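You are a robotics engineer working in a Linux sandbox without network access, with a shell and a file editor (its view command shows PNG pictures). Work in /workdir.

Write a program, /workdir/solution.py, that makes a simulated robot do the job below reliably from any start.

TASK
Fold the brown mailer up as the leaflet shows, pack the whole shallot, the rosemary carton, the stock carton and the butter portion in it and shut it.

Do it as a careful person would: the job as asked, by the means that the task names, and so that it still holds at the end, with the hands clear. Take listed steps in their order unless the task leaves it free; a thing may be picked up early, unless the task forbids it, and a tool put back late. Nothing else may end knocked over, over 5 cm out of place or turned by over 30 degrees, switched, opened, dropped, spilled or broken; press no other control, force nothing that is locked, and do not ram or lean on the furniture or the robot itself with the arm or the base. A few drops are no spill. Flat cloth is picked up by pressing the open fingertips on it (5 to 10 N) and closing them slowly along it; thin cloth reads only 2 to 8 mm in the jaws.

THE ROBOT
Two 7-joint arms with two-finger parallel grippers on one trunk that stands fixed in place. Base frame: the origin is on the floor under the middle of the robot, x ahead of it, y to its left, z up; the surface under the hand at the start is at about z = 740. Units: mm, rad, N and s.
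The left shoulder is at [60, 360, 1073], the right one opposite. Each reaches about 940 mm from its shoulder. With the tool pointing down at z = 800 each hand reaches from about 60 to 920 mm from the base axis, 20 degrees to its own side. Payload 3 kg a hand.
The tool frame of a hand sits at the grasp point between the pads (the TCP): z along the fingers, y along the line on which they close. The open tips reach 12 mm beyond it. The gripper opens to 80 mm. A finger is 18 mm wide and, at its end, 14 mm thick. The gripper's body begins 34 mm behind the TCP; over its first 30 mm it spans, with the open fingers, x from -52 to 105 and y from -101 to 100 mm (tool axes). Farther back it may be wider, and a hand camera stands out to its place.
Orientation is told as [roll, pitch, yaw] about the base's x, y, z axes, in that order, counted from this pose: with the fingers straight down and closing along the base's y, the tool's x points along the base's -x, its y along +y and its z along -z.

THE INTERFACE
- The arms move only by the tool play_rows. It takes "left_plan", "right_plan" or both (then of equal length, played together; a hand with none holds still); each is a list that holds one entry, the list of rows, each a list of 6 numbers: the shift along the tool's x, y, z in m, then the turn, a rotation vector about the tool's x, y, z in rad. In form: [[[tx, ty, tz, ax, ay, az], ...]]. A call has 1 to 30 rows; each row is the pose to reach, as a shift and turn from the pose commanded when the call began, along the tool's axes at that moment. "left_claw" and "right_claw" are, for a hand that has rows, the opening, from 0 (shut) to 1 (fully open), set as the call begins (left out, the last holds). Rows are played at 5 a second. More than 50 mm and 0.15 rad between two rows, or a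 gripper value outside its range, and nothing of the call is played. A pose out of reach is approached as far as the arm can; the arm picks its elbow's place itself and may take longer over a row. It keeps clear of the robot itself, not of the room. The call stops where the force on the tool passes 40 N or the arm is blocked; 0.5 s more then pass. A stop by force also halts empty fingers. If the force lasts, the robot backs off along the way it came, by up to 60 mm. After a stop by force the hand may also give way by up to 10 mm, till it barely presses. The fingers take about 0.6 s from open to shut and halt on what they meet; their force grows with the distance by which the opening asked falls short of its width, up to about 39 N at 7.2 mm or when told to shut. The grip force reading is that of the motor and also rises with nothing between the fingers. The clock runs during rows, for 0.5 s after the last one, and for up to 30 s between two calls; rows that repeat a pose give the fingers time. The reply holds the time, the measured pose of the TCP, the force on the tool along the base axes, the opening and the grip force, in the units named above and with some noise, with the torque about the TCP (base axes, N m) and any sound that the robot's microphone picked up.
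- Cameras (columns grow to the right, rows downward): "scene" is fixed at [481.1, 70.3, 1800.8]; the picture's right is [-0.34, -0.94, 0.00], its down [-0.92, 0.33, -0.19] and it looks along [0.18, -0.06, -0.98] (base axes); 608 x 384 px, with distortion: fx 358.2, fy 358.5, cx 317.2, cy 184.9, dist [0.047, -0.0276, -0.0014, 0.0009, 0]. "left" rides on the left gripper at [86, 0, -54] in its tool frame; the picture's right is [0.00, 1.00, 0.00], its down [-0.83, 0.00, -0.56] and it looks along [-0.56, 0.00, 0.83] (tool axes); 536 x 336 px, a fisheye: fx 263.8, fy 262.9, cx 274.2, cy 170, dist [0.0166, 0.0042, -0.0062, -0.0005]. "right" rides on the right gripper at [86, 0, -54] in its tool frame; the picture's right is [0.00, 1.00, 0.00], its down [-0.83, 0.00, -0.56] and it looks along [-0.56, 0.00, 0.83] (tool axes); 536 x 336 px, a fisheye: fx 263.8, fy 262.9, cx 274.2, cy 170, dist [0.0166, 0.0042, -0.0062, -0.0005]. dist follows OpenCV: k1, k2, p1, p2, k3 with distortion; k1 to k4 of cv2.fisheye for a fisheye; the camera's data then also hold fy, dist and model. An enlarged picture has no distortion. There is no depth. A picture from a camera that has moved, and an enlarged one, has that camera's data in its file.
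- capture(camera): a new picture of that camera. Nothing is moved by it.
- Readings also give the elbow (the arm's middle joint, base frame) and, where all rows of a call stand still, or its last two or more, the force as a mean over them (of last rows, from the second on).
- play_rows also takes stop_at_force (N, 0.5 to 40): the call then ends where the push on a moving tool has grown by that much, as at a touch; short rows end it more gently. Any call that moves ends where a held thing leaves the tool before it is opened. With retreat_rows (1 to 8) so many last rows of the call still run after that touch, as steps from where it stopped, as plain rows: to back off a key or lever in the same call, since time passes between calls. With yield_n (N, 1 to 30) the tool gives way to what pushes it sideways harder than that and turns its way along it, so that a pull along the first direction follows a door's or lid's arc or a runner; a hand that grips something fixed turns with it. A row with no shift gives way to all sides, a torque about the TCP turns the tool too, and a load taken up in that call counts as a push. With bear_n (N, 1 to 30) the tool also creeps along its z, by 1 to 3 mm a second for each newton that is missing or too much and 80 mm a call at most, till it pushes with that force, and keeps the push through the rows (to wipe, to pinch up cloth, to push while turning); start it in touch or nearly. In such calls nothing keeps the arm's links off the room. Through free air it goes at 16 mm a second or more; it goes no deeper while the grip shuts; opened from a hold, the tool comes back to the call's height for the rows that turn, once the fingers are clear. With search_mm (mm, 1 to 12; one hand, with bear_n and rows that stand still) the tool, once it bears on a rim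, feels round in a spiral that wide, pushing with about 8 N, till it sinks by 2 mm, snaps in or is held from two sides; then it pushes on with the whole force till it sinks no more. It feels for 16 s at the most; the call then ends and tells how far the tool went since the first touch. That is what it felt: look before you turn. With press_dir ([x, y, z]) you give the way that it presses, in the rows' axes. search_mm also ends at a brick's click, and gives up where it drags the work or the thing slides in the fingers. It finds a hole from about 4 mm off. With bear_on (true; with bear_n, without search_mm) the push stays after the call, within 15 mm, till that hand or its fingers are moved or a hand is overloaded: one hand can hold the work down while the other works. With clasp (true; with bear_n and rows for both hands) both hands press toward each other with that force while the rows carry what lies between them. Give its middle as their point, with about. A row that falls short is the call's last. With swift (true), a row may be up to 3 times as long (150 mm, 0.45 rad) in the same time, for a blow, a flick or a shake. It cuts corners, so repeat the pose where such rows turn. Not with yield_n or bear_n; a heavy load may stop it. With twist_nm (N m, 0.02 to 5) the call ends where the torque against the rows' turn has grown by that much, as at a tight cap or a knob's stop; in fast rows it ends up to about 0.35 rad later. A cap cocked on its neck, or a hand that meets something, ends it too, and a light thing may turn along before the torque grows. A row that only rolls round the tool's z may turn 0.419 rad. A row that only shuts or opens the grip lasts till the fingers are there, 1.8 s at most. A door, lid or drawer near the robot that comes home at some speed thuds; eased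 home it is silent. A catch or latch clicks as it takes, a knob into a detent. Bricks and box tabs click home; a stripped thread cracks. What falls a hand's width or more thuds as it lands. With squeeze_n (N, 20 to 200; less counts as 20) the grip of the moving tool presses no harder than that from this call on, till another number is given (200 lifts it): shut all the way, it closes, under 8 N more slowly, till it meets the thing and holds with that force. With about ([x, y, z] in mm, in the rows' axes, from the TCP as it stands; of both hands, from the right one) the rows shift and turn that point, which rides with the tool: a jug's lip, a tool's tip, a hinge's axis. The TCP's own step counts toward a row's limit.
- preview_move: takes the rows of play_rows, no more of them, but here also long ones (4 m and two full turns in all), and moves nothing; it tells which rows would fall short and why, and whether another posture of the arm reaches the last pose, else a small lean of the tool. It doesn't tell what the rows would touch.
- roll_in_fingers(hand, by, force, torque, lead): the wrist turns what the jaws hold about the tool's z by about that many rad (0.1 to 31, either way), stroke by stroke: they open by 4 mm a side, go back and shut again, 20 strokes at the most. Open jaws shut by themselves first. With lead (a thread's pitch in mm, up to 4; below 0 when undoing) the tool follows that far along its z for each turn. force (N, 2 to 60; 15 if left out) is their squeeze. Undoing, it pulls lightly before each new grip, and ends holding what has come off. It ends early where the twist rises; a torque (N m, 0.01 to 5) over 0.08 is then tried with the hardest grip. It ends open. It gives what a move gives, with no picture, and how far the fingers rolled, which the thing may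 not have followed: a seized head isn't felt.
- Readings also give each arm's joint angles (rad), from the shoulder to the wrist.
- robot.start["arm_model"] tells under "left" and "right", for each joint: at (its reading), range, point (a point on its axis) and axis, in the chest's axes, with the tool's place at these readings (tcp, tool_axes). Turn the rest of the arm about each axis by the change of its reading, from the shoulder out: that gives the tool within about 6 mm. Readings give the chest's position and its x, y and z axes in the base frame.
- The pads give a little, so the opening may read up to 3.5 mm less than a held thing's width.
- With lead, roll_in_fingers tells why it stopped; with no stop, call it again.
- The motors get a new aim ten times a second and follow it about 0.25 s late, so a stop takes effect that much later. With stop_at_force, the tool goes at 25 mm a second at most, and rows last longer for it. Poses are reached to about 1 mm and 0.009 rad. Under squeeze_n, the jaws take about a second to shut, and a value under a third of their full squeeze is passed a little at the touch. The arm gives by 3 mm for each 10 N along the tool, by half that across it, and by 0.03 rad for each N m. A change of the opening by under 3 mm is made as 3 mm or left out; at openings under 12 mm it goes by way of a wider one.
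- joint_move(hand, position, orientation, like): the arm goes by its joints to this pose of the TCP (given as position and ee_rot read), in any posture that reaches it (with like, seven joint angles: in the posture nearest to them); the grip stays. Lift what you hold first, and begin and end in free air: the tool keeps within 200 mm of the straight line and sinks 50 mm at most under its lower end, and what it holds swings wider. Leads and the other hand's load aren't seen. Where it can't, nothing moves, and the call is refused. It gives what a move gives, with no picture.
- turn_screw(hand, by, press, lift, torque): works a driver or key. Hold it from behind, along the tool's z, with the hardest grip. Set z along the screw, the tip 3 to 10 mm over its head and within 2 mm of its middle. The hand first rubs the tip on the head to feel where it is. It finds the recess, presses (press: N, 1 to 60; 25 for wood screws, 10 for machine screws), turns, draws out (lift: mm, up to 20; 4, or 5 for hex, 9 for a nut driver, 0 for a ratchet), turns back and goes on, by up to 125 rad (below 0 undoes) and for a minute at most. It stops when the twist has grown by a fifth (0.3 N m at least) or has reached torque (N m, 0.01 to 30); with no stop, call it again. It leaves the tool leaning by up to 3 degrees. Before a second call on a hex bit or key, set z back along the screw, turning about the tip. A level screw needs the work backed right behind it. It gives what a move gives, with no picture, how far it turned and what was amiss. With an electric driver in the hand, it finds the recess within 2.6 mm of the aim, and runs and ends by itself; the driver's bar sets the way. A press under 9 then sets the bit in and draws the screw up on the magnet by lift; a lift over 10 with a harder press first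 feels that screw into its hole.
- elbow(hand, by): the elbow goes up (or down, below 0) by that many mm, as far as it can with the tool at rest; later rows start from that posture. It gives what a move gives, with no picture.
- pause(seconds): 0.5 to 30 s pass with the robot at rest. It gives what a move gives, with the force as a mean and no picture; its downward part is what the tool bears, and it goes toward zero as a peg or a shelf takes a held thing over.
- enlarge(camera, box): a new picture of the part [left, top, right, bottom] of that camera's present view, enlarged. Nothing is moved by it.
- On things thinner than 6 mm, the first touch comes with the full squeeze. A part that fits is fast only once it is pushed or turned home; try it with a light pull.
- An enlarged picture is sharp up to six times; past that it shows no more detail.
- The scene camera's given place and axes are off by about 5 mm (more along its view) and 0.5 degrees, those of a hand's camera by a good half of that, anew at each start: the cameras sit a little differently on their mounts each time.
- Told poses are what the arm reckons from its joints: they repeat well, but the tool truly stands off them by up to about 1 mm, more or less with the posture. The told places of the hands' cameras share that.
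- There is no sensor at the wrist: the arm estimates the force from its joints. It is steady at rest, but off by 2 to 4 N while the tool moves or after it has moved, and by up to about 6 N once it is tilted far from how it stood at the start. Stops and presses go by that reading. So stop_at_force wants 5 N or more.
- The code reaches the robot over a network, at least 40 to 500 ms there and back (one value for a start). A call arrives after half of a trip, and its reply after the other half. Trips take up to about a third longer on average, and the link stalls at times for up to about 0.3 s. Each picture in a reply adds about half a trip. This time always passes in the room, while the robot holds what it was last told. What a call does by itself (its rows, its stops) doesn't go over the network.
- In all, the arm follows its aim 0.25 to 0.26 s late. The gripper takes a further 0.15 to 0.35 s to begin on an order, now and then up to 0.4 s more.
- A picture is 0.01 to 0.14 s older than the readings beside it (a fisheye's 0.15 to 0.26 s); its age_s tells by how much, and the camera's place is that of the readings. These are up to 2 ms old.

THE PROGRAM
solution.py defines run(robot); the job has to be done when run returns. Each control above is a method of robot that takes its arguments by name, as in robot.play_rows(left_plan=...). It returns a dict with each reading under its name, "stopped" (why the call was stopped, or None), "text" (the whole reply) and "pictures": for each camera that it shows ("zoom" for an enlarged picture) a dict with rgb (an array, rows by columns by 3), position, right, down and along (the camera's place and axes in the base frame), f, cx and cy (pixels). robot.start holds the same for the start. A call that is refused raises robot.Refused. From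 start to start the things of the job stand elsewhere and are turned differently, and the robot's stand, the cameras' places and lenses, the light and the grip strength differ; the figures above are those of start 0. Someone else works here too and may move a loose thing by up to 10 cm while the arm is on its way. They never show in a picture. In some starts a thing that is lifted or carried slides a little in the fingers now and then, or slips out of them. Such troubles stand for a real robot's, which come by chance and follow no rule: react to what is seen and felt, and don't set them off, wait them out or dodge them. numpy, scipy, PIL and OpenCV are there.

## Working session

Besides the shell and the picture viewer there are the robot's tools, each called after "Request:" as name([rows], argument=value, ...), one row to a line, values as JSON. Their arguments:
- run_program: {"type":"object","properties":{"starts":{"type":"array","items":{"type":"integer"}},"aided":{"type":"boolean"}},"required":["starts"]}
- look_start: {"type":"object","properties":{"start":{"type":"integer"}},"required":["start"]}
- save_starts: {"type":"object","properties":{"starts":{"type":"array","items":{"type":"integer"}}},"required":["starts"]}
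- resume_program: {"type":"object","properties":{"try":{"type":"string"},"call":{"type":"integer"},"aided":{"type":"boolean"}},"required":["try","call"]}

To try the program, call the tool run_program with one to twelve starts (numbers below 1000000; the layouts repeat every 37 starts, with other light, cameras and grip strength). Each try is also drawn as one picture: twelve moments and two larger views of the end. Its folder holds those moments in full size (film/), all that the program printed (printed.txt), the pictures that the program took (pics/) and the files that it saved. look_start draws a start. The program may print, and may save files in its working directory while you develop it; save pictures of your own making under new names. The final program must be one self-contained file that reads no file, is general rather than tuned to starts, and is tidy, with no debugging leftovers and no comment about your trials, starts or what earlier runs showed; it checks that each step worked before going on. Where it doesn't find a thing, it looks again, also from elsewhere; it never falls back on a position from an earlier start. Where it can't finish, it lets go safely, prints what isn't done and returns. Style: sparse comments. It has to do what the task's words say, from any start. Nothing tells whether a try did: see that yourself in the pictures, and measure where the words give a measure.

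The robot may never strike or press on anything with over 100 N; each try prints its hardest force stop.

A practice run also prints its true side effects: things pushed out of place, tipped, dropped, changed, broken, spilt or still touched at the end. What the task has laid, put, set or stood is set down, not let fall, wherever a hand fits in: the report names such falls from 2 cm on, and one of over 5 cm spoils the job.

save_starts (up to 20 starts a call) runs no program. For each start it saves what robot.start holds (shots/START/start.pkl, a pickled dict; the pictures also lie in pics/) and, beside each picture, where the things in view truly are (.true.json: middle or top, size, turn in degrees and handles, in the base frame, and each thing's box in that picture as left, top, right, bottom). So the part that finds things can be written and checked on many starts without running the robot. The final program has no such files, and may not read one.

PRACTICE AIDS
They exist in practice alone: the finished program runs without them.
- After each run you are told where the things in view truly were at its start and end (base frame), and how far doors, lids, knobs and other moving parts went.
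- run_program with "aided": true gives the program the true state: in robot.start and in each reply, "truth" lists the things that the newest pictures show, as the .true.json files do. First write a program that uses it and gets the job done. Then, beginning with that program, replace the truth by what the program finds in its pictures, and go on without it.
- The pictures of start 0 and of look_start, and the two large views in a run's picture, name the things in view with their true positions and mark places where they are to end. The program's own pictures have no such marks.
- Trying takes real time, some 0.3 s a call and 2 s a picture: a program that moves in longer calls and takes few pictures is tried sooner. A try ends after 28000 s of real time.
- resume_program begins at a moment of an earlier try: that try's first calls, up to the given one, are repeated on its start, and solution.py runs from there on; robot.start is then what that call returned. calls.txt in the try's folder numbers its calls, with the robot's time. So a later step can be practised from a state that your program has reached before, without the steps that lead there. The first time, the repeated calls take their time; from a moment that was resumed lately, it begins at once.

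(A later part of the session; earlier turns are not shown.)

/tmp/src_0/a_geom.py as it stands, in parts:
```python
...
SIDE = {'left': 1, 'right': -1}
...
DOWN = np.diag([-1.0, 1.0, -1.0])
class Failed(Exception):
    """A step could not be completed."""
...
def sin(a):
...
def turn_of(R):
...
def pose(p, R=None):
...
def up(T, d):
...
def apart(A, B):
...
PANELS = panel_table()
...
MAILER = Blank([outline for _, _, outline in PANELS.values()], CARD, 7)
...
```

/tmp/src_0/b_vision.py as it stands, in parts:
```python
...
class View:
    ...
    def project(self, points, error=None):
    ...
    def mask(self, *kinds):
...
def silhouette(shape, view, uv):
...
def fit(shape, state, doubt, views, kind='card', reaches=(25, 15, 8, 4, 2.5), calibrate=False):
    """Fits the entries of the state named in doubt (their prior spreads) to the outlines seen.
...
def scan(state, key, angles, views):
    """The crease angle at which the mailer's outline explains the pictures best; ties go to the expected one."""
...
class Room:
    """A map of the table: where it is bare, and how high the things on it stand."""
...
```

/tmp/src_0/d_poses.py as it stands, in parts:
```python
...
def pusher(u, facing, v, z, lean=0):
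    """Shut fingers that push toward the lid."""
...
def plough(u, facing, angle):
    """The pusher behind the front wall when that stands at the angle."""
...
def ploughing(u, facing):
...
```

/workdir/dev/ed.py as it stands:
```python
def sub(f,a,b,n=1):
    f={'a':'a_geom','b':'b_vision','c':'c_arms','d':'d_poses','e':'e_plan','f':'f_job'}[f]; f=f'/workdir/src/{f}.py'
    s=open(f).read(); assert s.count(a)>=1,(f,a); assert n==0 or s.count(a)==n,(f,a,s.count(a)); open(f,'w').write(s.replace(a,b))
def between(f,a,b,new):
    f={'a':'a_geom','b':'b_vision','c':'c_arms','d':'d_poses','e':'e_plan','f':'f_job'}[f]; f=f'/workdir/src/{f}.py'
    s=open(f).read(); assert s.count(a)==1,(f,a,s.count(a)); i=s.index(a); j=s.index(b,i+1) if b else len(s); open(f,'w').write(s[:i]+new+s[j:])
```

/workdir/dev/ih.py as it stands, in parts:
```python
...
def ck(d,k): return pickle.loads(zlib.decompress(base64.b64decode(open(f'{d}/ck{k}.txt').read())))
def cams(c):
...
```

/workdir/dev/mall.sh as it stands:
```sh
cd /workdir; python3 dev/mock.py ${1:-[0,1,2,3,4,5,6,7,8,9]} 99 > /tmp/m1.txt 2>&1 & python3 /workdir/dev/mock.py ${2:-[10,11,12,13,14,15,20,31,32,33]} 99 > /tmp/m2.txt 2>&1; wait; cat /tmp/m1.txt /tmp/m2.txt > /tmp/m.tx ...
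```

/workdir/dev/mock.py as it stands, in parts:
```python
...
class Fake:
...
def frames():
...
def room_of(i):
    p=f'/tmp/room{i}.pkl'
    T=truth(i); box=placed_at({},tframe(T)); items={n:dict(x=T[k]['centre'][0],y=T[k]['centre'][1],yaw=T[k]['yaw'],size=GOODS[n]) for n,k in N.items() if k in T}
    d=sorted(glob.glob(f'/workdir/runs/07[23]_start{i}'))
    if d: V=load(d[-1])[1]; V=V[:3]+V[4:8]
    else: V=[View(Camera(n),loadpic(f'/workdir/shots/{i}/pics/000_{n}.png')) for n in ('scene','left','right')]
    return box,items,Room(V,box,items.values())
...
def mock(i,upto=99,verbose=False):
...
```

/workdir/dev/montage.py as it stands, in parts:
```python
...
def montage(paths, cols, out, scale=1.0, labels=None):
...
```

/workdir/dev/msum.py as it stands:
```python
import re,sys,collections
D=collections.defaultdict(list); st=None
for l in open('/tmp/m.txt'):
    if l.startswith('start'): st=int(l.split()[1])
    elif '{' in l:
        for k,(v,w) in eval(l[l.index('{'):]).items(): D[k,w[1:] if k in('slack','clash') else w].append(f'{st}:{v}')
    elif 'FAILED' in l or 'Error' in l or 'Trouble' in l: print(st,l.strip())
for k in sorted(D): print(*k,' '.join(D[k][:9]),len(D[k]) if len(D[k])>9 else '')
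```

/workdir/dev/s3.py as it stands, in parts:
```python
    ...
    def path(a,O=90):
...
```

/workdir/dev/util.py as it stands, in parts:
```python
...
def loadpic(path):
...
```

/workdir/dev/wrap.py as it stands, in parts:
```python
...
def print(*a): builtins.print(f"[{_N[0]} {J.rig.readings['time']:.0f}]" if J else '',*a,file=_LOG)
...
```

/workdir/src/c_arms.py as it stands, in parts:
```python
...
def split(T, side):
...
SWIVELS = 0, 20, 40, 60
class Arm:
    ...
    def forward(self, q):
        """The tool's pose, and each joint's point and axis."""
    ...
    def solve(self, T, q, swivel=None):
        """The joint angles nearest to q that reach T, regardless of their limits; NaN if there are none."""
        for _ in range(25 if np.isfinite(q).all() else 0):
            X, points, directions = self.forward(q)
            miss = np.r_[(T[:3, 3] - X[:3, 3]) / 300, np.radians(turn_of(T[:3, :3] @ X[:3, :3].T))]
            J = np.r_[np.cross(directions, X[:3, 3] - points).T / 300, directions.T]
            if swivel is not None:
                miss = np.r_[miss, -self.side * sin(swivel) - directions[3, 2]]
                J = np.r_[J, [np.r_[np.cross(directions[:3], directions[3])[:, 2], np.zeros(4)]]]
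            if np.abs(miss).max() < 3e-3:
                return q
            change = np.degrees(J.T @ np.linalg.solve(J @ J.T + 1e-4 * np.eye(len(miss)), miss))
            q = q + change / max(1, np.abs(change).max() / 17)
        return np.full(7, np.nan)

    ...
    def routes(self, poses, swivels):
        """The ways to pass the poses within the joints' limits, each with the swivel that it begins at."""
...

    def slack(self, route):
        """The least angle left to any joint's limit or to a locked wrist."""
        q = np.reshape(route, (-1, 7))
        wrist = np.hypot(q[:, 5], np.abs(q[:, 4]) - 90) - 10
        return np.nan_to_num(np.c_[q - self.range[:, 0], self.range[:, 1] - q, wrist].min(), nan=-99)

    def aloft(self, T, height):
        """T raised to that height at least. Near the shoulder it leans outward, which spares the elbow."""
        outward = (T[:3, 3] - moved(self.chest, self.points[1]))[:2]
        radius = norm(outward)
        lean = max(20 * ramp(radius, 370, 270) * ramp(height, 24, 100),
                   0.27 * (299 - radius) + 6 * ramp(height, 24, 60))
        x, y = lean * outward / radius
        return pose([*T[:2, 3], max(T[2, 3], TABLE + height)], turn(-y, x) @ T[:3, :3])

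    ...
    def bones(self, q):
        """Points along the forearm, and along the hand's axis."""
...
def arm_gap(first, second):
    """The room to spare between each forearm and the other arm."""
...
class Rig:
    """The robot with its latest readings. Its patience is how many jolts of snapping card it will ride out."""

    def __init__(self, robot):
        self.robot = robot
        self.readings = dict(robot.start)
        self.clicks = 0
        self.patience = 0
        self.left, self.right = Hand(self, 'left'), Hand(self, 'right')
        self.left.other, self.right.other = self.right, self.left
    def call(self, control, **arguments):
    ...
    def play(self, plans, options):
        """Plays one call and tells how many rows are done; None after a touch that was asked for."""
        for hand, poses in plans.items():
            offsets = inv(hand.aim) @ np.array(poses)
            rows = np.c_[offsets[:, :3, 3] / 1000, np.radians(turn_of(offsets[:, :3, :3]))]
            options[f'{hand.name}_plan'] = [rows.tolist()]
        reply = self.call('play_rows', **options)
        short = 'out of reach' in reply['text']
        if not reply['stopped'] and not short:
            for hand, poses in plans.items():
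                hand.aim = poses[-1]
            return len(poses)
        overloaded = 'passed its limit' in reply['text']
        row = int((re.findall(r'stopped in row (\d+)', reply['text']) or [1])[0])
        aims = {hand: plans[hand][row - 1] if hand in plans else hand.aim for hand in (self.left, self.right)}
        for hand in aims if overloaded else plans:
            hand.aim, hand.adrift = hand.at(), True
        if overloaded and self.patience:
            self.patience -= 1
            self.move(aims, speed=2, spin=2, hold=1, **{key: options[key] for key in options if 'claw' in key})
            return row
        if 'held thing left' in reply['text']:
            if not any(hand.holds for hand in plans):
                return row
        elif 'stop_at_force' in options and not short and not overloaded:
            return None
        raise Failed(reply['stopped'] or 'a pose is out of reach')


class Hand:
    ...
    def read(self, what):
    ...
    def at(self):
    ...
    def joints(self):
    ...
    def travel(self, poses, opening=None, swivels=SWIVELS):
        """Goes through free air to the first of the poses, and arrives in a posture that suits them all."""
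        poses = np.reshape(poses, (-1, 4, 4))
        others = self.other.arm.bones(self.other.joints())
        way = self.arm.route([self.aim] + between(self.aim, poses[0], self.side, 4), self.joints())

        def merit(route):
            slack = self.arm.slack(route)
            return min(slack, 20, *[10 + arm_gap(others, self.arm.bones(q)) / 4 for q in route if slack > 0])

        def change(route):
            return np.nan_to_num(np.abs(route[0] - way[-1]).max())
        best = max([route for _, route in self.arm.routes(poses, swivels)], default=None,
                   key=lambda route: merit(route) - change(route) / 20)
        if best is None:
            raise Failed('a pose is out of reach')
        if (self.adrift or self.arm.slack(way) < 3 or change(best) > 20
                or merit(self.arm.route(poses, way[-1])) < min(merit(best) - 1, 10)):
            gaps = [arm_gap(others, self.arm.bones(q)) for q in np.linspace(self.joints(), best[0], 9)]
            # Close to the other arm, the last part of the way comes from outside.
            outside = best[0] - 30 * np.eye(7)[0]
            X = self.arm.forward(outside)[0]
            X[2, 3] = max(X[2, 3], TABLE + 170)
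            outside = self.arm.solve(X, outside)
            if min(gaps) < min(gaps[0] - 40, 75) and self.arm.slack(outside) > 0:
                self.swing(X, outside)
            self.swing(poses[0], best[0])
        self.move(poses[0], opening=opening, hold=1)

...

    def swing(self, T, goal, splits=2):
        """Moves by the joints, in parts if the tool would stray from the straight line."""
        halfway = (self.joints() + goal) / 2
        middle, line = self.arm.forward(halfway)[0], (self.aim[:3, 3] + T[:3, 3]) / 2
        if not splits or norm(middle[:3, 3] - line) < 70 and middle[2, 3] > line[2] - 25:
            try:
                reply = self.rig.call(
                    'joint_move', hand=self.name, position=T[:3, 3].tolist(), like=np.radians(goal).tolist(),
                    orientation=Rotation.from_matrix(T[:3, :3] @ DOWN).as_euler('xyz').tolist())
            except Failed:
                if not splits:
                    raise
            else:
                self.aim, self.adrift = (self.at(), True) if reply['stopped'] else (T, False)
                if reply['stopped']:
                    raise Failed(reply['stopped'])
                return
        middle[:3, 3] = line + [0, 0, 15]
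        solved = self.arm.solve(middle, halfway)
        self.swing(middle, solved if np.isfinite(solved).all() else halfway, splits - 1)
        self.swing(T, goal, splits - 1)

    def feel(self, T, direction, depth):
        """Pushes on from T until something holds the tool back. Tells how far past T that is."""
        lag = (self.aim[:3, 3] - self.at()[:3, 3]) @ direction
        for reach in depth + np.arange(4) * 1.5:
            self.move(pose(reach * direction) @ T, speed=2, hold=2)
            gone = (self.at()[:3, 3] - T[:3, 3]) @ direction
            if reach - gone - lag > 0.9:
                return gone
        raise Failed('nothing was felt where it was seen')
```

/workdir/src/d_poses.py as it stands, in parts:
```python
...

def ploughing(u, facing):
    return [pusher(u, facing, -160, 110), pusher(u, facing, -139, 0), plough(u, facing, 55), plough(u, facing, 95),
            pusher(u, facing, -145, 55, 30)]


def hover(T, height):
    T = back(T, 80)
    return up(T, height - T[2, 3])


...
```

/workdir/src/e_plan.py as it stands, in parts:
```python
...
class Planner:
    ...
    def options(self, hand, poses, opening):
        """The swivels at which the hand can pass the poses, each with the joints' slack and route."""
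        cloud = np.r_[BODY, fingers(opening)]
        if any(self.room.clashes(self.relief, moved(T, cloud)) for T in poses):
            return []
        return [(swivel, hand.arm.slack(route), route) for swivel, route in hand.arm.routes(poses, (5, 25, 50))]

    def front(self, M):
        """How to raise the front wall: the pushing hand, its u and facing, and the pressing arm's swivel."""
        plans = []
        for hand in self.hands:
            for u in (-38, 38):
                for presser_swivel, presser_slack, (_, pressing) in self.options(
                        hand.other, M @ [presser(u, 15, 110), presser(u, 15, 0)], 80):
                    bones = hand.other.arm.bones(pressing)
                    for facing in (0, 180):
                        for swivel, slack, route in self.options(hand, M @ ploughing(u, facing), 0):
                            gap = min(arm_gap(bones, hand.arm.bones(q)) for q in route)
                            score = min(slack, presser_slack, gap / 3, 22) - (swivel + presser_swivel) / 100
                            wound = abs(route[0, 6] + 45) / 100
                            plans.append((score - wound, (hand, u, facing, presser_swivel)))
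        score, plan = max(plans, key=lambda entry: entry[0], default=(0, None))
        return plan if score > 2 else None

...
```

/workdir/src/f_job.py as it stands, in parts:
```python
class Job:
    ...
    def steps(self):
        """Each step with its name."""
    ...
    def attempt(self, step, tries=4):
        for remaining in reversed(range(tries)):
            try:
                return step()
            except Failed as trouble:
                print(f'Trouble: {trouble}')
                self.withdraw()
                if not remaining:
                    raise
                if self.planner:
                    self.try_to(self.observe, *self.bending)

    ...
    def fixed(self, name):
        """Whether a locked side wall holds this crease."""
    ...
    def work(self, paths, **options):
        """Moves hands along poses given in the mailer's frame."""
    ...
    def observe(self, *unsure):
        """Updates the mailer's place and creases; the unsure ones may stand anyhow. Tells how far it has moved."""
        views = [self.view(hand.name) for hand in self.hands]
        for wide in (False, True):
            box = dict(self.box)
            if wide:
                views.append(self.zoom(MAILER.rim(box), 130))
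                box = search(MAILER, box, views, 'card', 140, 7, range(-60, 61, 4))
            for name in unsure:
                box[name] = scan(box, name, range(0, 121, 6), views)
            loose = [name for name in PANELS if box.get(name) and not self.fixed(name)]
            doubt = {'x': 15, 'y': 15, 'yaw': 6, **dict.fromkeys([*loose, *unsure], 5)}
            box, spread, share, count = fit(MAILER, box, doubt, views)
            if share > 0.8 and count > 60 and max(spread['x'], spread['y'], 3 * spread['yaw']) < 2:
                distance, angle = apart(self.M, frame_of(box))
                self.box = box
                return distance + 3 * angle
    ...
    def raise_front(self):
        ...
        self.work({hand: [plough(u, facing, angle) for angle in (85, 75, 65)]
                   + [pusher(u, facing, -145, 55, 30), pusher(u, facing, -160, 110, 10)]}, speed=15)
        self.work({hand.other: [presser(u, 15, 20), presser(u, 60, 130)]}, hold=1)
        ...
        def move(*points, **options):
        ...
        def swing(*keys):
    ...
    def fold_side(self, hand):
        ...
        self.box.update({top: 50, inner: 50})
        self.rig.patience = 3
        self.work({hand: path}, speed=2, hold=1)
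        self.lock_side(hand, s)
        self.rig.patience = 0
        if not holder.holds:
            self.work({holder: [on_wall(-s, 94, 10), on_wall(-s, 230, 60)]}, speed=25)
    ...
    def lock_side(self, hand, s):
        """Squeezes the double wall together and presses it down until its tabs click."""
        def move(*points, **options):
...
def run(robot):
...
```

```bash
cd /workdir; cut -c1-260 runs/085_start30/probe.txt; tail -3 runs/085_start30/printed.txt
```

```text
other 0 [ -2. -40. -42. 152.  -7.  63. -93.]
0 0
ok [ 56.  -9.   0. 168.  -0.  21. -47.] [ 55.  -9.   2. 168.   1.  21. -47.]
0 20
ok [-63.  21. 108. 165. -45.  29. -16.] [-62.  22. 106. 165. -47.  30. -14.]
0 40
REFUSED [-54.  40.  95. 163. -66.  45.  -2.] it found no way there; nothing moved
0 60
ok [-52.  60.  91. 161. -78.  62.   4.] [-52.  58.  92. 161. -77.  61.   3.]
0 60
ok [128. -60. -89. 161. -78.  62.   4.] [128. -63. -89. 161. -80.  65.   4.]
180 20
ok [ -63.   21.  108.  165.  -45.   29. -196.] [ -60.   24.  104.  165.  -49.   31. -193.]
180 40
REFUSED [ -54.   40.   95.  163.  -66.   45. -182.] it found no way there; nothing moved
180 60
REFUSED [ -52.   60.   91.  161.  -78.   62. -176.] it found no way there; nothing moved
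180 60
ok [ 128.  -60.  -89.  161.  -78.   62. -176.] [ 128.  -57.  -88.  162.  -77.   59. -176.]
  File "solution.py", line 791, in travel
    raise Failed('a pose is out of reach')
<run_path>.Failed: a pose is out of reach
```

```bash
cd /workdir; python3 - <<'E'
import sys; sys.path.insert(0,'dev')
from ed import *
between('c','    def slack(self, route):','    def aloft(','''    def slack(self, route):
        """The least angle left to any joint's limit, to a locked wrist, or till the wrist meets the shoulder."""
        q = np.reshape(route, (-1, 7))
        wrist = np.hypot(q[:, 5], np.abs(q[:, 4]) - 90) - 10
        folded = 180 + 19 * sin(q[:, 2]) ** 2 * sin(q[:, 4]) - q[:, 3]
        return np.nan_to_num(np.c_[q - self.range[:, 0], self.range[:, 1] - q, wrist, folded].min(), nan=-99)

''')
between('d','def ploughing','def hover','''def ploughing(u, facing):
    return [pusher(u, facing, -145, 110), pusher(u, facing, -139, 0), plough(u, facing, 55), plough(u, facing, 95)]


''')
sub('f',"[pusher(u, facing, -145, 55, 30), pusher(u, facing, -160, 110, 10)]","[pusher(u, facing, -124, 45, 12), pusher(u, facing, -130, 110)]")
sub('e',"score > 2 else","score > 3 else")
sub('c',"""        if overloaded and self.patience:
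""","""        slow = all(apart(poses[row - 1], poses[max(row - 2, 0)])[0] < 19 for poses in plans.values())
        if overloaded and slow and self.patience and 'stop_at_force' not in options:
""")
sub('c','Its patience is how many jolts of snapping card it will ride out.','Its patience is how many jolts it will ride out in slow moves.')
sub('f',"""            try:
                return step()
""","""            self.rig.patience = 3
            try:
                return step()
""")
sub('f',"""        self.rig.patience = 3
        self.work({hand: path}, speed=2, hold=1)
        self.lock_side(hand, s)
        self.rig.patience = 0
""","""        self.work({hand: path}, speed=2, hold=1)
        self.lock_side(hand, s)
""")
E
cat > dev/sc.py <<'E'
exec(open('/workdir/dev/ih.py').read().split("if __name__")[0])
import os
def session(d):
    pics=[p for p in sorted(glob.glob(d+'/pics/*.png')) if not os.path.basename(p).startswith('000')]; tr=[json.loads(l) for l in open(d+'/trace.jsonl')]
    caps=[t for t in tr if t['c'] in('capture','enlarge')]; assert len(caps)==len(pics)
    C=cams(ck(d,1))
    return {t['n']:(t,p) for t,p in zip(caps,pics)},C
def boxof(t): return {(eval(k) if k[0]=='(' else k):v for k,v in t['box'].items()}
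def viewof(S,C,n): p=S[n][1]; k=p.split('_')[-1][:-4]; return View(C['scene' if k=='zoom' else k],loadpic(p))
if __name__=='__main__':
    S,C=session('/workdir/runs/084_start17'); V=[viewof(S,C,n) for n in (115,116)]; box=boxof(S[115][0]); print(box,S[115][0]['tm'])
    def sc(box,key):
        out=[]
        for a in range(0,121,6):
            rim=MAILER.rim({**box,key:a}); s=0
            for view in V:
                mm = norm(rim.mean((0, 1)) - view.told[:3, 3]) / view.picture['f']; cover = silhouette(MAILER, view, view.project(rim)) > 0
                s+=(view.mask('card')[cover].sum() - view.mask('table')[cover].sum()) * mm ** 2
            out.append(s)
        return (np.array(out)-max(out)).round().astype(int).tolist()
    print(sc(box,'front'))
    b=fit(MAILER,box,{'x':15,'y':15,'yaw':6},V)[0]; print(b); print(sc(b,'front'))
    from montage import montage
    ims=[]
    for v in V:
        im=v.picture['rgb'].copy()
        for p in v.project(MAILER.rim(b)[1]): cv2.circle(im,tuple(p.astype(int)),0,(255,0,0),-1)
        ims.append(im[::-1,::-1])
    montage(ims,2,'/workdir/view/a.png',1.3,['l','r'])
E
python3 dev/sc.py
```

```text
{'x': 479.9863226061838, 'y': 119.84466992028014, 'yaw': 179.9087476710785, 'front': 56.70290889152363} [479.1887976196539, 100.94465512711744, 179.34760092470395, 742.0]
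[-29657, -27004, -24060, -20836, -17364, -13786, -10551, -7379, -4157, -708, -767, -920, -1021, -989, -865, -589, -148, 0, -317, -1216, -2374]
{'x': np.float64(479.92165503316005), 'y': np.float64(99.28349103201613), 'yaw': np.float64(179.31691666624022), 'front': 56.70290889152363}
[-29582, -26841, -23761, -20409, -16797, -12888, -8913, -4861, -949, 0, -160, -369, -509, -628, -730, -833, -1312, -2045, -2967, -3985, -5142]
```

View /workdir/view/a.png

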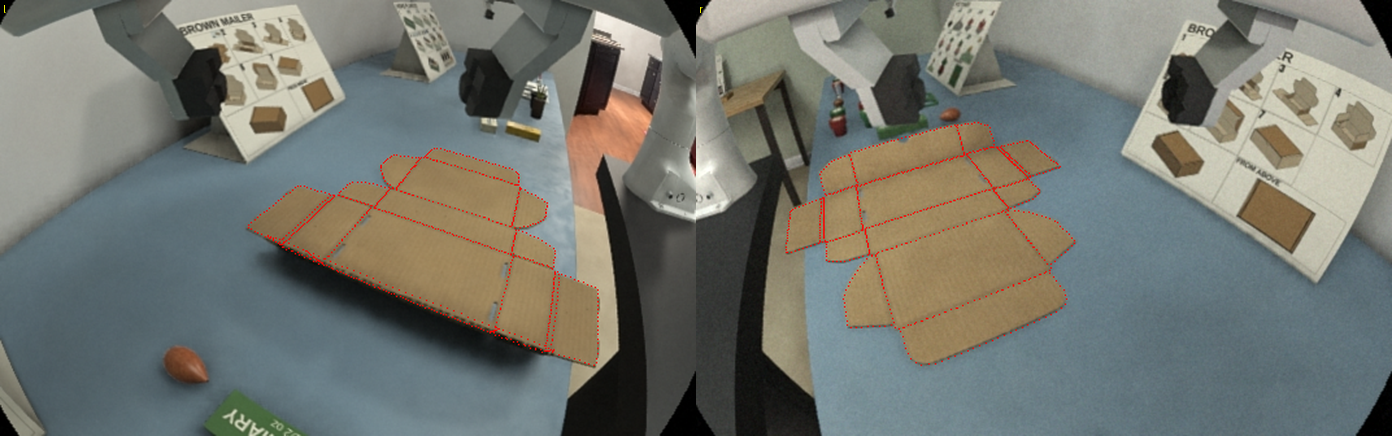

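```bash
cd /workdir; python3 - <<'E'
import sys; sys.path.insert(0,'dev')
from ed import *
sub('f',"""            for name in unsure:
                box[name] = scan(box, name, range(0, 121, 6), views)
            loose = [name for name in PANELS if box.get(name) and not self.fixed(name)]
            doubt = {'x': 15, 'y': 15, 'yaw': 6, **dict.fromkeys([*loose, *unsure], 5)}
""","""            doubt = {'x': 15, 'y': 15, 'yaw': 6}
            if unsure:
                box = fit(MAILER, box, doubt, views)[0]
            for name in unsure:
                box[name] = scan(box, name, range(0, 121, 6), views)
            doubt.update({name: 5 for name in PANELS if name in unsure or box.get(name) and not self.fixed(name)})
""")
E
bash dev/mall.sh 2>&1 | tail -40 | cut -c1-330; grep -E "FAILED" /tmp/m.txt; ls shots
```

```text
1 FAILED raise the front wall a pose is out of reach
arm @raise_front:375 3:-66 4:-56 32:-40 
clash @crease_wings:723 6:-1 
clash @pick:203<put_in:299 9:-4 33:-6 
clash @press_ears:632<fold_side:571 3:-1 
clash @set_down:233<park:259 12:-7 
clash @shut:770 6:-1 9:-1 
hand @raise_side:606<fold_side:567 0:34 2:34 3:34 4:34 5:34 6:34 7:34 8:34 9:34 19
slack q1@put_in:311<pack:273 8:-16 
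slack q4@carry:224<set_down:232 2:9 10:4 
slack q4@drag:437<raise_back:461 9:5 
slack q4@drag:440<raise_back:461 2:9 
slack q4@pick:194<park:258 3:9 4:9 
slack q4@pick:194<put_in:299 15:9 33:9 
slack q4@pick:200<park:258 31:5 
slack q4@pick:200<put_in:299 9:8 
slack q4@pick:203<park:258 4:3 8:6 12:3 
slack q4@pick:205<park:258 3:4 7:4 32:4 
slack q4@pinch:417<hold:526 0:5 0:6 2:5 2:6 3:5 3:6 4:5 4:6 5:5 36
slack q4@pinch:417<raise_back:459 10:8 
slack q4@put_in:301<pack:273 0:9 
slack q4@raise_front:382 11:6 
slack q4@rest:71<let_go:537 0:8 0:9 2:8 2:9 3:8 3:9 4:8 4:9 5:8 40
slack q6@raise_front:382 14:-7 
slack q7@back_off:93<withdraw:81 15:1 
slack q7@raise_front:374 33:4 
start 0 start 1    shove 40 [(-210, 0, 5), (210, 0, 5)] start 2 start 3 start 4 start 5 start 6 start 7 start 8 start 9 start 10 start 11 start 12 start 13 start 14 start 15    shove 40 [(-210, 90, 5), (210, 90, 5)] start 20 start 31    shove 120 [(210, 0, 5), (-210, 90, 5)] start 32 start 33    shove 120 [(210, 0, 5), (-210, 90
   FAILED raise the front wall a pose is out of reach
0
1
10
11
12
13
14
15
16
17
18
19
2
20
21
22
23
24
25
26
27
28
29
3
30
31
32
33
34
35
36
4
5
6
7
8
9
```

```bash
cd /workdir; cat > dev/mf.py <<'E'
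import sys; A=sys.argv; sys.argv=['x']
exec(open('/workdir/dev/mock.py').read().split("if __name__")[0])
_sw=Fake.joint_move
def jm(s,hand,position,orientation,like):
    r=_sw(s,hand,position,orientation,like)
    if any(f.f_code.co_name in A[2].split(',') for f in frames()): print('     jm',hand,np.round(position).astype(int),np.degrees(like).round().astype(int),round(arm_gap(*[s.arm[h].bones(s.q[h]) for h in SIDE])),[f'{f.f_code.co_name}:{f.f_lineno}' for f in frames() if 'f_job' in f.f_code.co_filename][0])
    return r
Fake.joint_move=jm
for i in eval(A[1]):
    try: mock(i,1)
    except Exception: import traceback; traceback.print_exc()
E
python3 dev/mf.py [1,3] raise_front 2>&1 | grep -v -E "pick|rest:|park" | cut -c1-200
```

```text
start 1
   shove 40 [(-210, 0, 5), (210, 0, 5)]
     jm right [560 161 865] [  5  67  56  72 -28  69 -96] 418 raise_front:372
   FAILED raise the front wall a pose is out of reach
start 3
     jm right [ 443 -187  957] [ -10    4   35  130   -4   74 -101] 473 raise_front:372
     jm right [ 429 -121  926] [ -22   24   58  122  -17   81 -116] 493 raise_front:372
     jm right [415 -54 865] [ -32   53   73  123  -40   72 -127] 476 raise_front:372
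     jm left [396 320 995] [-22 -29  32 154  10  63 -50] 242 raise_front:375
     jm left [425 190 968] [-24 -14  52 143   2  59 -23] 98 raise_front:375
     jm left [453  60 910] [-33  17  69 137 -25  39  10] -25 raise_front:375
     jm left [250 -96 862] [  7  24  57 137 -36  35  17] 17 raise_front:375
   front left -38 180
```

```bash
cd /workdir; python3 - <<'E'
import sys; sys.path.insert(0,'dev')
from ed import *
sub('c',"""        folded = 180 + 19 * sin(q[:, 2]) ** 2 * sin(q[:, 4]) - q[:, 3]
        return np.nan_to_num(np.c_[q - self.range[:, 0], self.range[:, 1] - q, wrist, folded].min(), nan=-99)
""","""        elbow = np.minimum(self.range[3, 1], 180 + 19 * sin(q[:, 2]) ** 2 * sin(q[:, 4])) - q[:, 3]
        others = np.delete(self.range[:, 1] - q, 3, 1)
        return np.nan_to_num(np.c_[q - self.range[:, 0], others, wrist, 2 * elbow].min(), nan=-99)
""")
sub('c',"""    def aloft(self, T, height):""",'''    def legs(self, a, b, splits=2):
        """Postures from a to b, between which the tool stays near the straight line."""
        line = (self.forward(a)[0] + self.forward(b)[0])[:3, 3] / 2
        middle = self.forward((a + b) / 2)[0]
        if not splits or norm(middle[:3, 3] - line) < 70 and middle[2, 3] > line[2] - 25:
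            return [b]
        via = self.solve(pose(line + [0, 0, 15], middle[:3, :3]), (a + b) / 2)
        via = via if np.isfinite(via).all() else (a + b) / 2
        return self.legs(a, via, splits - 1) + self.legs(via, b, splits - 1)

    def aloft(self, T, height):''')
between('c','            gaps = [arm_gap(others','        self.move(poses[0], opening=opening, hold=1)','''            self.swing(best[0], others)
''')
between('c','    def swing(self, T, goal, splits=2):','    def feel(','''    def swing(self, goal, others):
        """Moves by the joints. Close to the other arm, the last part of the way may have to come from outside."""
        def clearance(way):
            return min(45, *[arm_gap(others, self.arm.bones(q)) for q in steps([self.joints(), *way], 4)])
        way = self.arm.legs(self.joints(), goal)
        outside = goal - 30 * np.eye(7)[0]
        outside = self.arm.solve(up(self.arm.forward(outside)[0], 50), outside)
        if self.arm.slack(outside) > 0:
            detour = self.arm.legs(self.joints(), outside) + self.arm.legs(outside, goal)
            way = detour if clearance(detour) > clearance(way) + 10 else way
        for q in way:
            T = self.arm.forward(q)[0]
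            try:
                reply = self.rig.call(
                    'joint_move', hand=self.name, position=T[:3, 3].tolist(), like=np.radians(q).tolist(),
                    orientation=Rotation.from_matrix(T[:3, :3] @ DOWN).as_euler('xyz').tolist())
            except Failed as refusal:
                print(f'Trouble: {refusal}')
                continue
            self.aim, self.adrift = (self.at(), True) if reply['stopped'] else (T, False)
            if reply['stopped']:
                raise Failed(reply['stopped'])

''')
sub('e',"hand.arm.routes(poses, (5, 25, 50))","hand.arm.routes(poses, SWIVELS)")
sub('e',"score > 3 else","score > 5 else")
E
cat > dev/mall2.sh <<'E'
cd /workdir; python3 dev/mock.py "list(range(0,37,2))" $1 > /tmp/m1.txt 2>&1 & python3 /workdir/dev/mock.py "list(range(1,37,2))" $1 > /tmp/m2.txt 2>&1; wait; cat /tmp/m1.txt /tmp/m2.txt > /tmp/m.txt; python3 dev/msum.py | grep -v -E "^hand @(raise_side|fold_side)"; grep -E "^start|shove|front (l|r)|FAILED|Error" /tmp/m.txt | tr '\n' ' ' | sed 's/start/\n/g; s/  */ /g' | tr '\n' ';'
E
time bash dev/mall2.sh 2 2>&1 | cut -c1-1500
```

```text
28 FAILED raise the front wall the front wall is out of reach
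23 FAILED raise the front wall the front wall is out of reach
25 FAILED raise the front wall the front wall is out of reach
27 FAILED raise the front wall the front wall is out of reach
29 FAILED raise the front wall the front wall is out of reach
arm @lift_edge:397<raise_front:378 3:-1 
clash @pick:203<park:258 34:-49 17:-216 19:-212 21:-18 
clash @pinch:418<raise_back:471 21:-3 
clash @pinch:422<raise_back:471 24:-2 
clash @raise_back:479 17:-8 
clash @raise_back:480 19:-154 
clash @raise_back:483 34:-22 35:-49 
clash @set_down:233<park:259 4:-3 12:-4 16:-32 35:-51 
hand @raise_front:380 0:9 2:9 4:9 6:9 8:9 10:9 12:9 14:9 16:9 32
slack q1@raise_front:380 1:2 
slack q4@carry:224<set_down:232 12:5 19:5 21:9 
slack q4@pick:203<park:258 10:9 
slack q4@pick:205<park:258 36:6 3:8 
slack q4@raise_front:375 4:-10 32:-6 9:-6 
slack q4@raise_front:380 2:6 15:0 
slack q4@raise_front:382 24:4 11:6 
slack q4@release:241<set_down:235 7:7 
slack q6@raise_front:382 14:-7 
slack q7@carry:224<set_down:232 34:-3 35:4 
slack q7@raise_front:374 33:8 
slack q7@set_down:233<park:259 17:-4 
; 0 front left -38 0 ; 2 front left -38 180 ; 4 front right -38 0 ; 6 front left -38 0 ; 8 front left -38 180 ; 10 front left 38 180 ; 12 front right 38 180 ; 14 front right -38 0 ; 16 front right 38 180 ; 18 front right -38 0 ; 20 front right -38 180 ; 22 front left -38 0 ; 24 front left 38 180 ; 26 front right -38 0 ; 28 FAILED raise the front wall the front wall is out of reach ; 30 front left 38 0 ; 32 front left -38 180 ; 34 front right -38 0 ; 36 front left -38 0 ; 1 shove 40 [(-210, 0, 0), (210, 0, 0)] front left -38 180 ; 3 front left -38 180 ; 5 front left -38 0 ; 7 front left -38 0 ; 9 front right 38 0 ; 11 front left 38 180 ; 13 front right 38 180 ; 15 front right -38 0 ; 17 front left -38 0 ; 19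 front left -38 0 ; 21 front right -38 0 ; 23 FAILED raise the front wall the front wall is out of reach ; 25 FAILED raise the front wall the front wall is out of reach ; 27 FAILED raise the front wall the front wall is out of reach ; 29 FAILED raise the front wall the front wall is out of reach ; 31 shove 120 [(210, 0, 0), (-210, 0, 0)] front left 38 0 ; 33 shove 160 [(210, 0, 0), (-210, 90, 0)] front right 38 180 ; 35 front right 38 0 
real	7m37.805s
user	14m37.539s
sys	0m0.641s
```

```bash
cd /workdir; sed -n 372,383p src/f_job.py; python3 - <<'E'
s=open('dev/mock.py').read()
s=s.replace("""    d=sorted(glob.glob(f'/workdir/runs/07[23]_start{i}'))
""","""    c=sorted(glob.glob(f'/workdir/runs/08[1-9]_start{i}/ck1.txt')+glob.glob(f'/workdir/runs/09*_start{i}/ck1.txt'))
    if c:
        import zlib,base64; c=pickle.loads(zlib.decompress(base64.b64decode(open(c[-1]).read()))); r=Room.__new__(Room); r.__dict__.update(c['room']); return c['job']['box'],c['job']['items'],r
    d=sorted(glob.glob(f'/workdir/runs/07[23]_start{i}'))
""")
open('dev/mock.py','w').write(s)
E
ls -d runs/07[23]_start* | tr '\n' ' '; cat > dev/prof.py <<'E'
import sys; A=sys.argv; sys.argv=['x']
exec(open('/workdir/dev/mock.py').read().split("if __name__")[0])
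import cProfile,pstats
cProfile.run('mock(23,2)','/tmp/prof'); pstats.Stats('/tmp/prof').sort_stats('cumtime').print_stats(22)
E
python3 dev/prof.py | cut -c1-150 | grep -v "^$" | head -45
```

```text
        hand.other.travel(self.M @ [presser(u, 15, 110), presser(u, 15, 0)], 80, [swivel])
        self.work({hand.other: presser(u, 15, 14)})
        self.work({hand.other: presser(u, 15, -3.5)}, speed=3, hold=1)
        hand.travel(self.M @ ploughing(u, facing), 0)
        self.confirm()
        if self.angle('front') < 12:
            self.lift_edge(hand, u, facing)
        self.work({hand: [pusher(u, facing, -142, 20), pusher(u, facing, -140, 4)]}, speed=10, hold=1)
        self.work({hand: [plough(u, facing, angle) for angle in range(15, 96, 4)]})
        self.rig.pause(10)
        self.work({hand: [plough(u, facing, angle) for angle in (85, 75, 65)]
                   + [pusher(u, facing, -124, 45, 12), pusher(u, facing, -130, 110)]}, speed=15)
runs/072_start10 runs/072_start12 runs/072_start13 runs/072_start15 runs/072_start20 runs/072_start31 runs/072_start32 runs/072_start33 runs/073_start0 runs/073_start1 runs/073_start11 runs/073_start14 runs/073_start2 runs/073_start3 runs/073_start4 runs/073_start5 runs/073_start6 runs/073_start7 runs/073_start8 runs/073_start9 start 23
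   park rosemary [521, 339, 107] [500, 376, 0]
   park stock [446, -367, 108] [452, -364, 0]
   park shallot [259, 222, 13] [380, 364, 0]
   park butter [335, -264, 57] [536, -424, 0]
   front left 38 180
   raise the front wall t=200 n=75 sw=13 pics=14 {'slack': (5, 'lq4@raise_front:380'), 'hand': (9, '@raise_front:380')}
   drag right 1 -134 [ 462. -120.]
Fri Dec 25 16:17:13 2026    /tmp/prof
         21071549 function calls (21070031 primitive calls) in 35.574 seconds
   Ordered by: cumulative time
   List reduced from 480 to 22 due to restriction <22>
   ncalls  tottime  percall  cumtime  percall filename:lineno(function)
        1    0.000    0.000   35.574   35.574 {built-in method builtins.exec}
        1    0.000    0.000   35.574   35.574 <string>:1(<module>)
        1    0.000    0.000   35.574   35.574 <string>:98(mock)
      280    0.008    0.000   31.562    0.113 /workdir/src/c_arms.py:103(routes)
        1    0.000    0.000   27.914   27.914 /workdir/src/f_job.py:353(raise_front)
    15764    1.869    0.000   27.199    0.002 /workdir/src/c_arms.py:74(solve)
       94    0.001    0.000   22.910    0.244 /workdir/src/e_plan.py:21(options)
      970    0.036    0.000   17.485    0.018 /workdir/src/c_arms.py:108(route)
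        2    0.001    0.001   14.846    7.423 /workdir/src/e_plan.py:75(drag)
      761    0.038    0.000   14.322    0.019 /workdir/src/c_arms.py:89(postures)
    47268    4.373    0.000   12.153    0.000 /workdir/src/c_arms.py:64(forward)
    77983    2.746    0.000    9.331    0.000 /workdir/src/a_geom.py:38(turn_of)
        2    0.001    0.000    8.976    4.488 /workdir/src/f_job.py:243(clear_way)
        4    0.000    0.000    8.973    2.243 /workdir/src/f_job.py:29(attempt)
        1    0.002    0.002    8.654    8.654 /workdir/src/e_plan.py:28(front)
        4    0.000    0.000    7.923    1.981 <string>:94(park)
        4    0.000    0.000    7.922    1.981 /workdir/src/f_job.py:257(park)
       83    0.008    0.000    7.553    0.091 /workdir/src/e_plan.py:92(grasp)
        1    0.000    0.000    7.426    7.426 /workdir/src/f_job.py:448(raise_back)
        4    0.007    0.002    5.862    1.466 /workdir/src/e_plan.py:107(free_spot)
   361614    1.118    0.000    4.451    0.000 /workdir/src/a_geom.py:34(turn)
```

```bash
cd /workdir; python3 - <<'E'
import sys; sys.path.insert(0,'dev')
from ed import *
sub('c',"np.radians(turn_of(T[:3, :3] @ X[:3, :3].T))]","cv2.Rodrigues(T[:3, :3] @ X[:3, :3].T)[0][:, 0]]")
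E
python3 - <<'E'
import numpy as np,cv2
for a in (1e-6,1e-5,1e-4,1e-3): print(cv2.Rodrigues(cv2.Rodrigues(np.array([a,0,0]))[0])[0].T)
E
python3 dev/build.py 2
```

```text
[[0. 0. 0.]]
[[0. 0. 0.]]
[[9.99999997e-05 0.00000000e+00 0.00000000e+00]]
[[0.001 0.    0.   ]]
```

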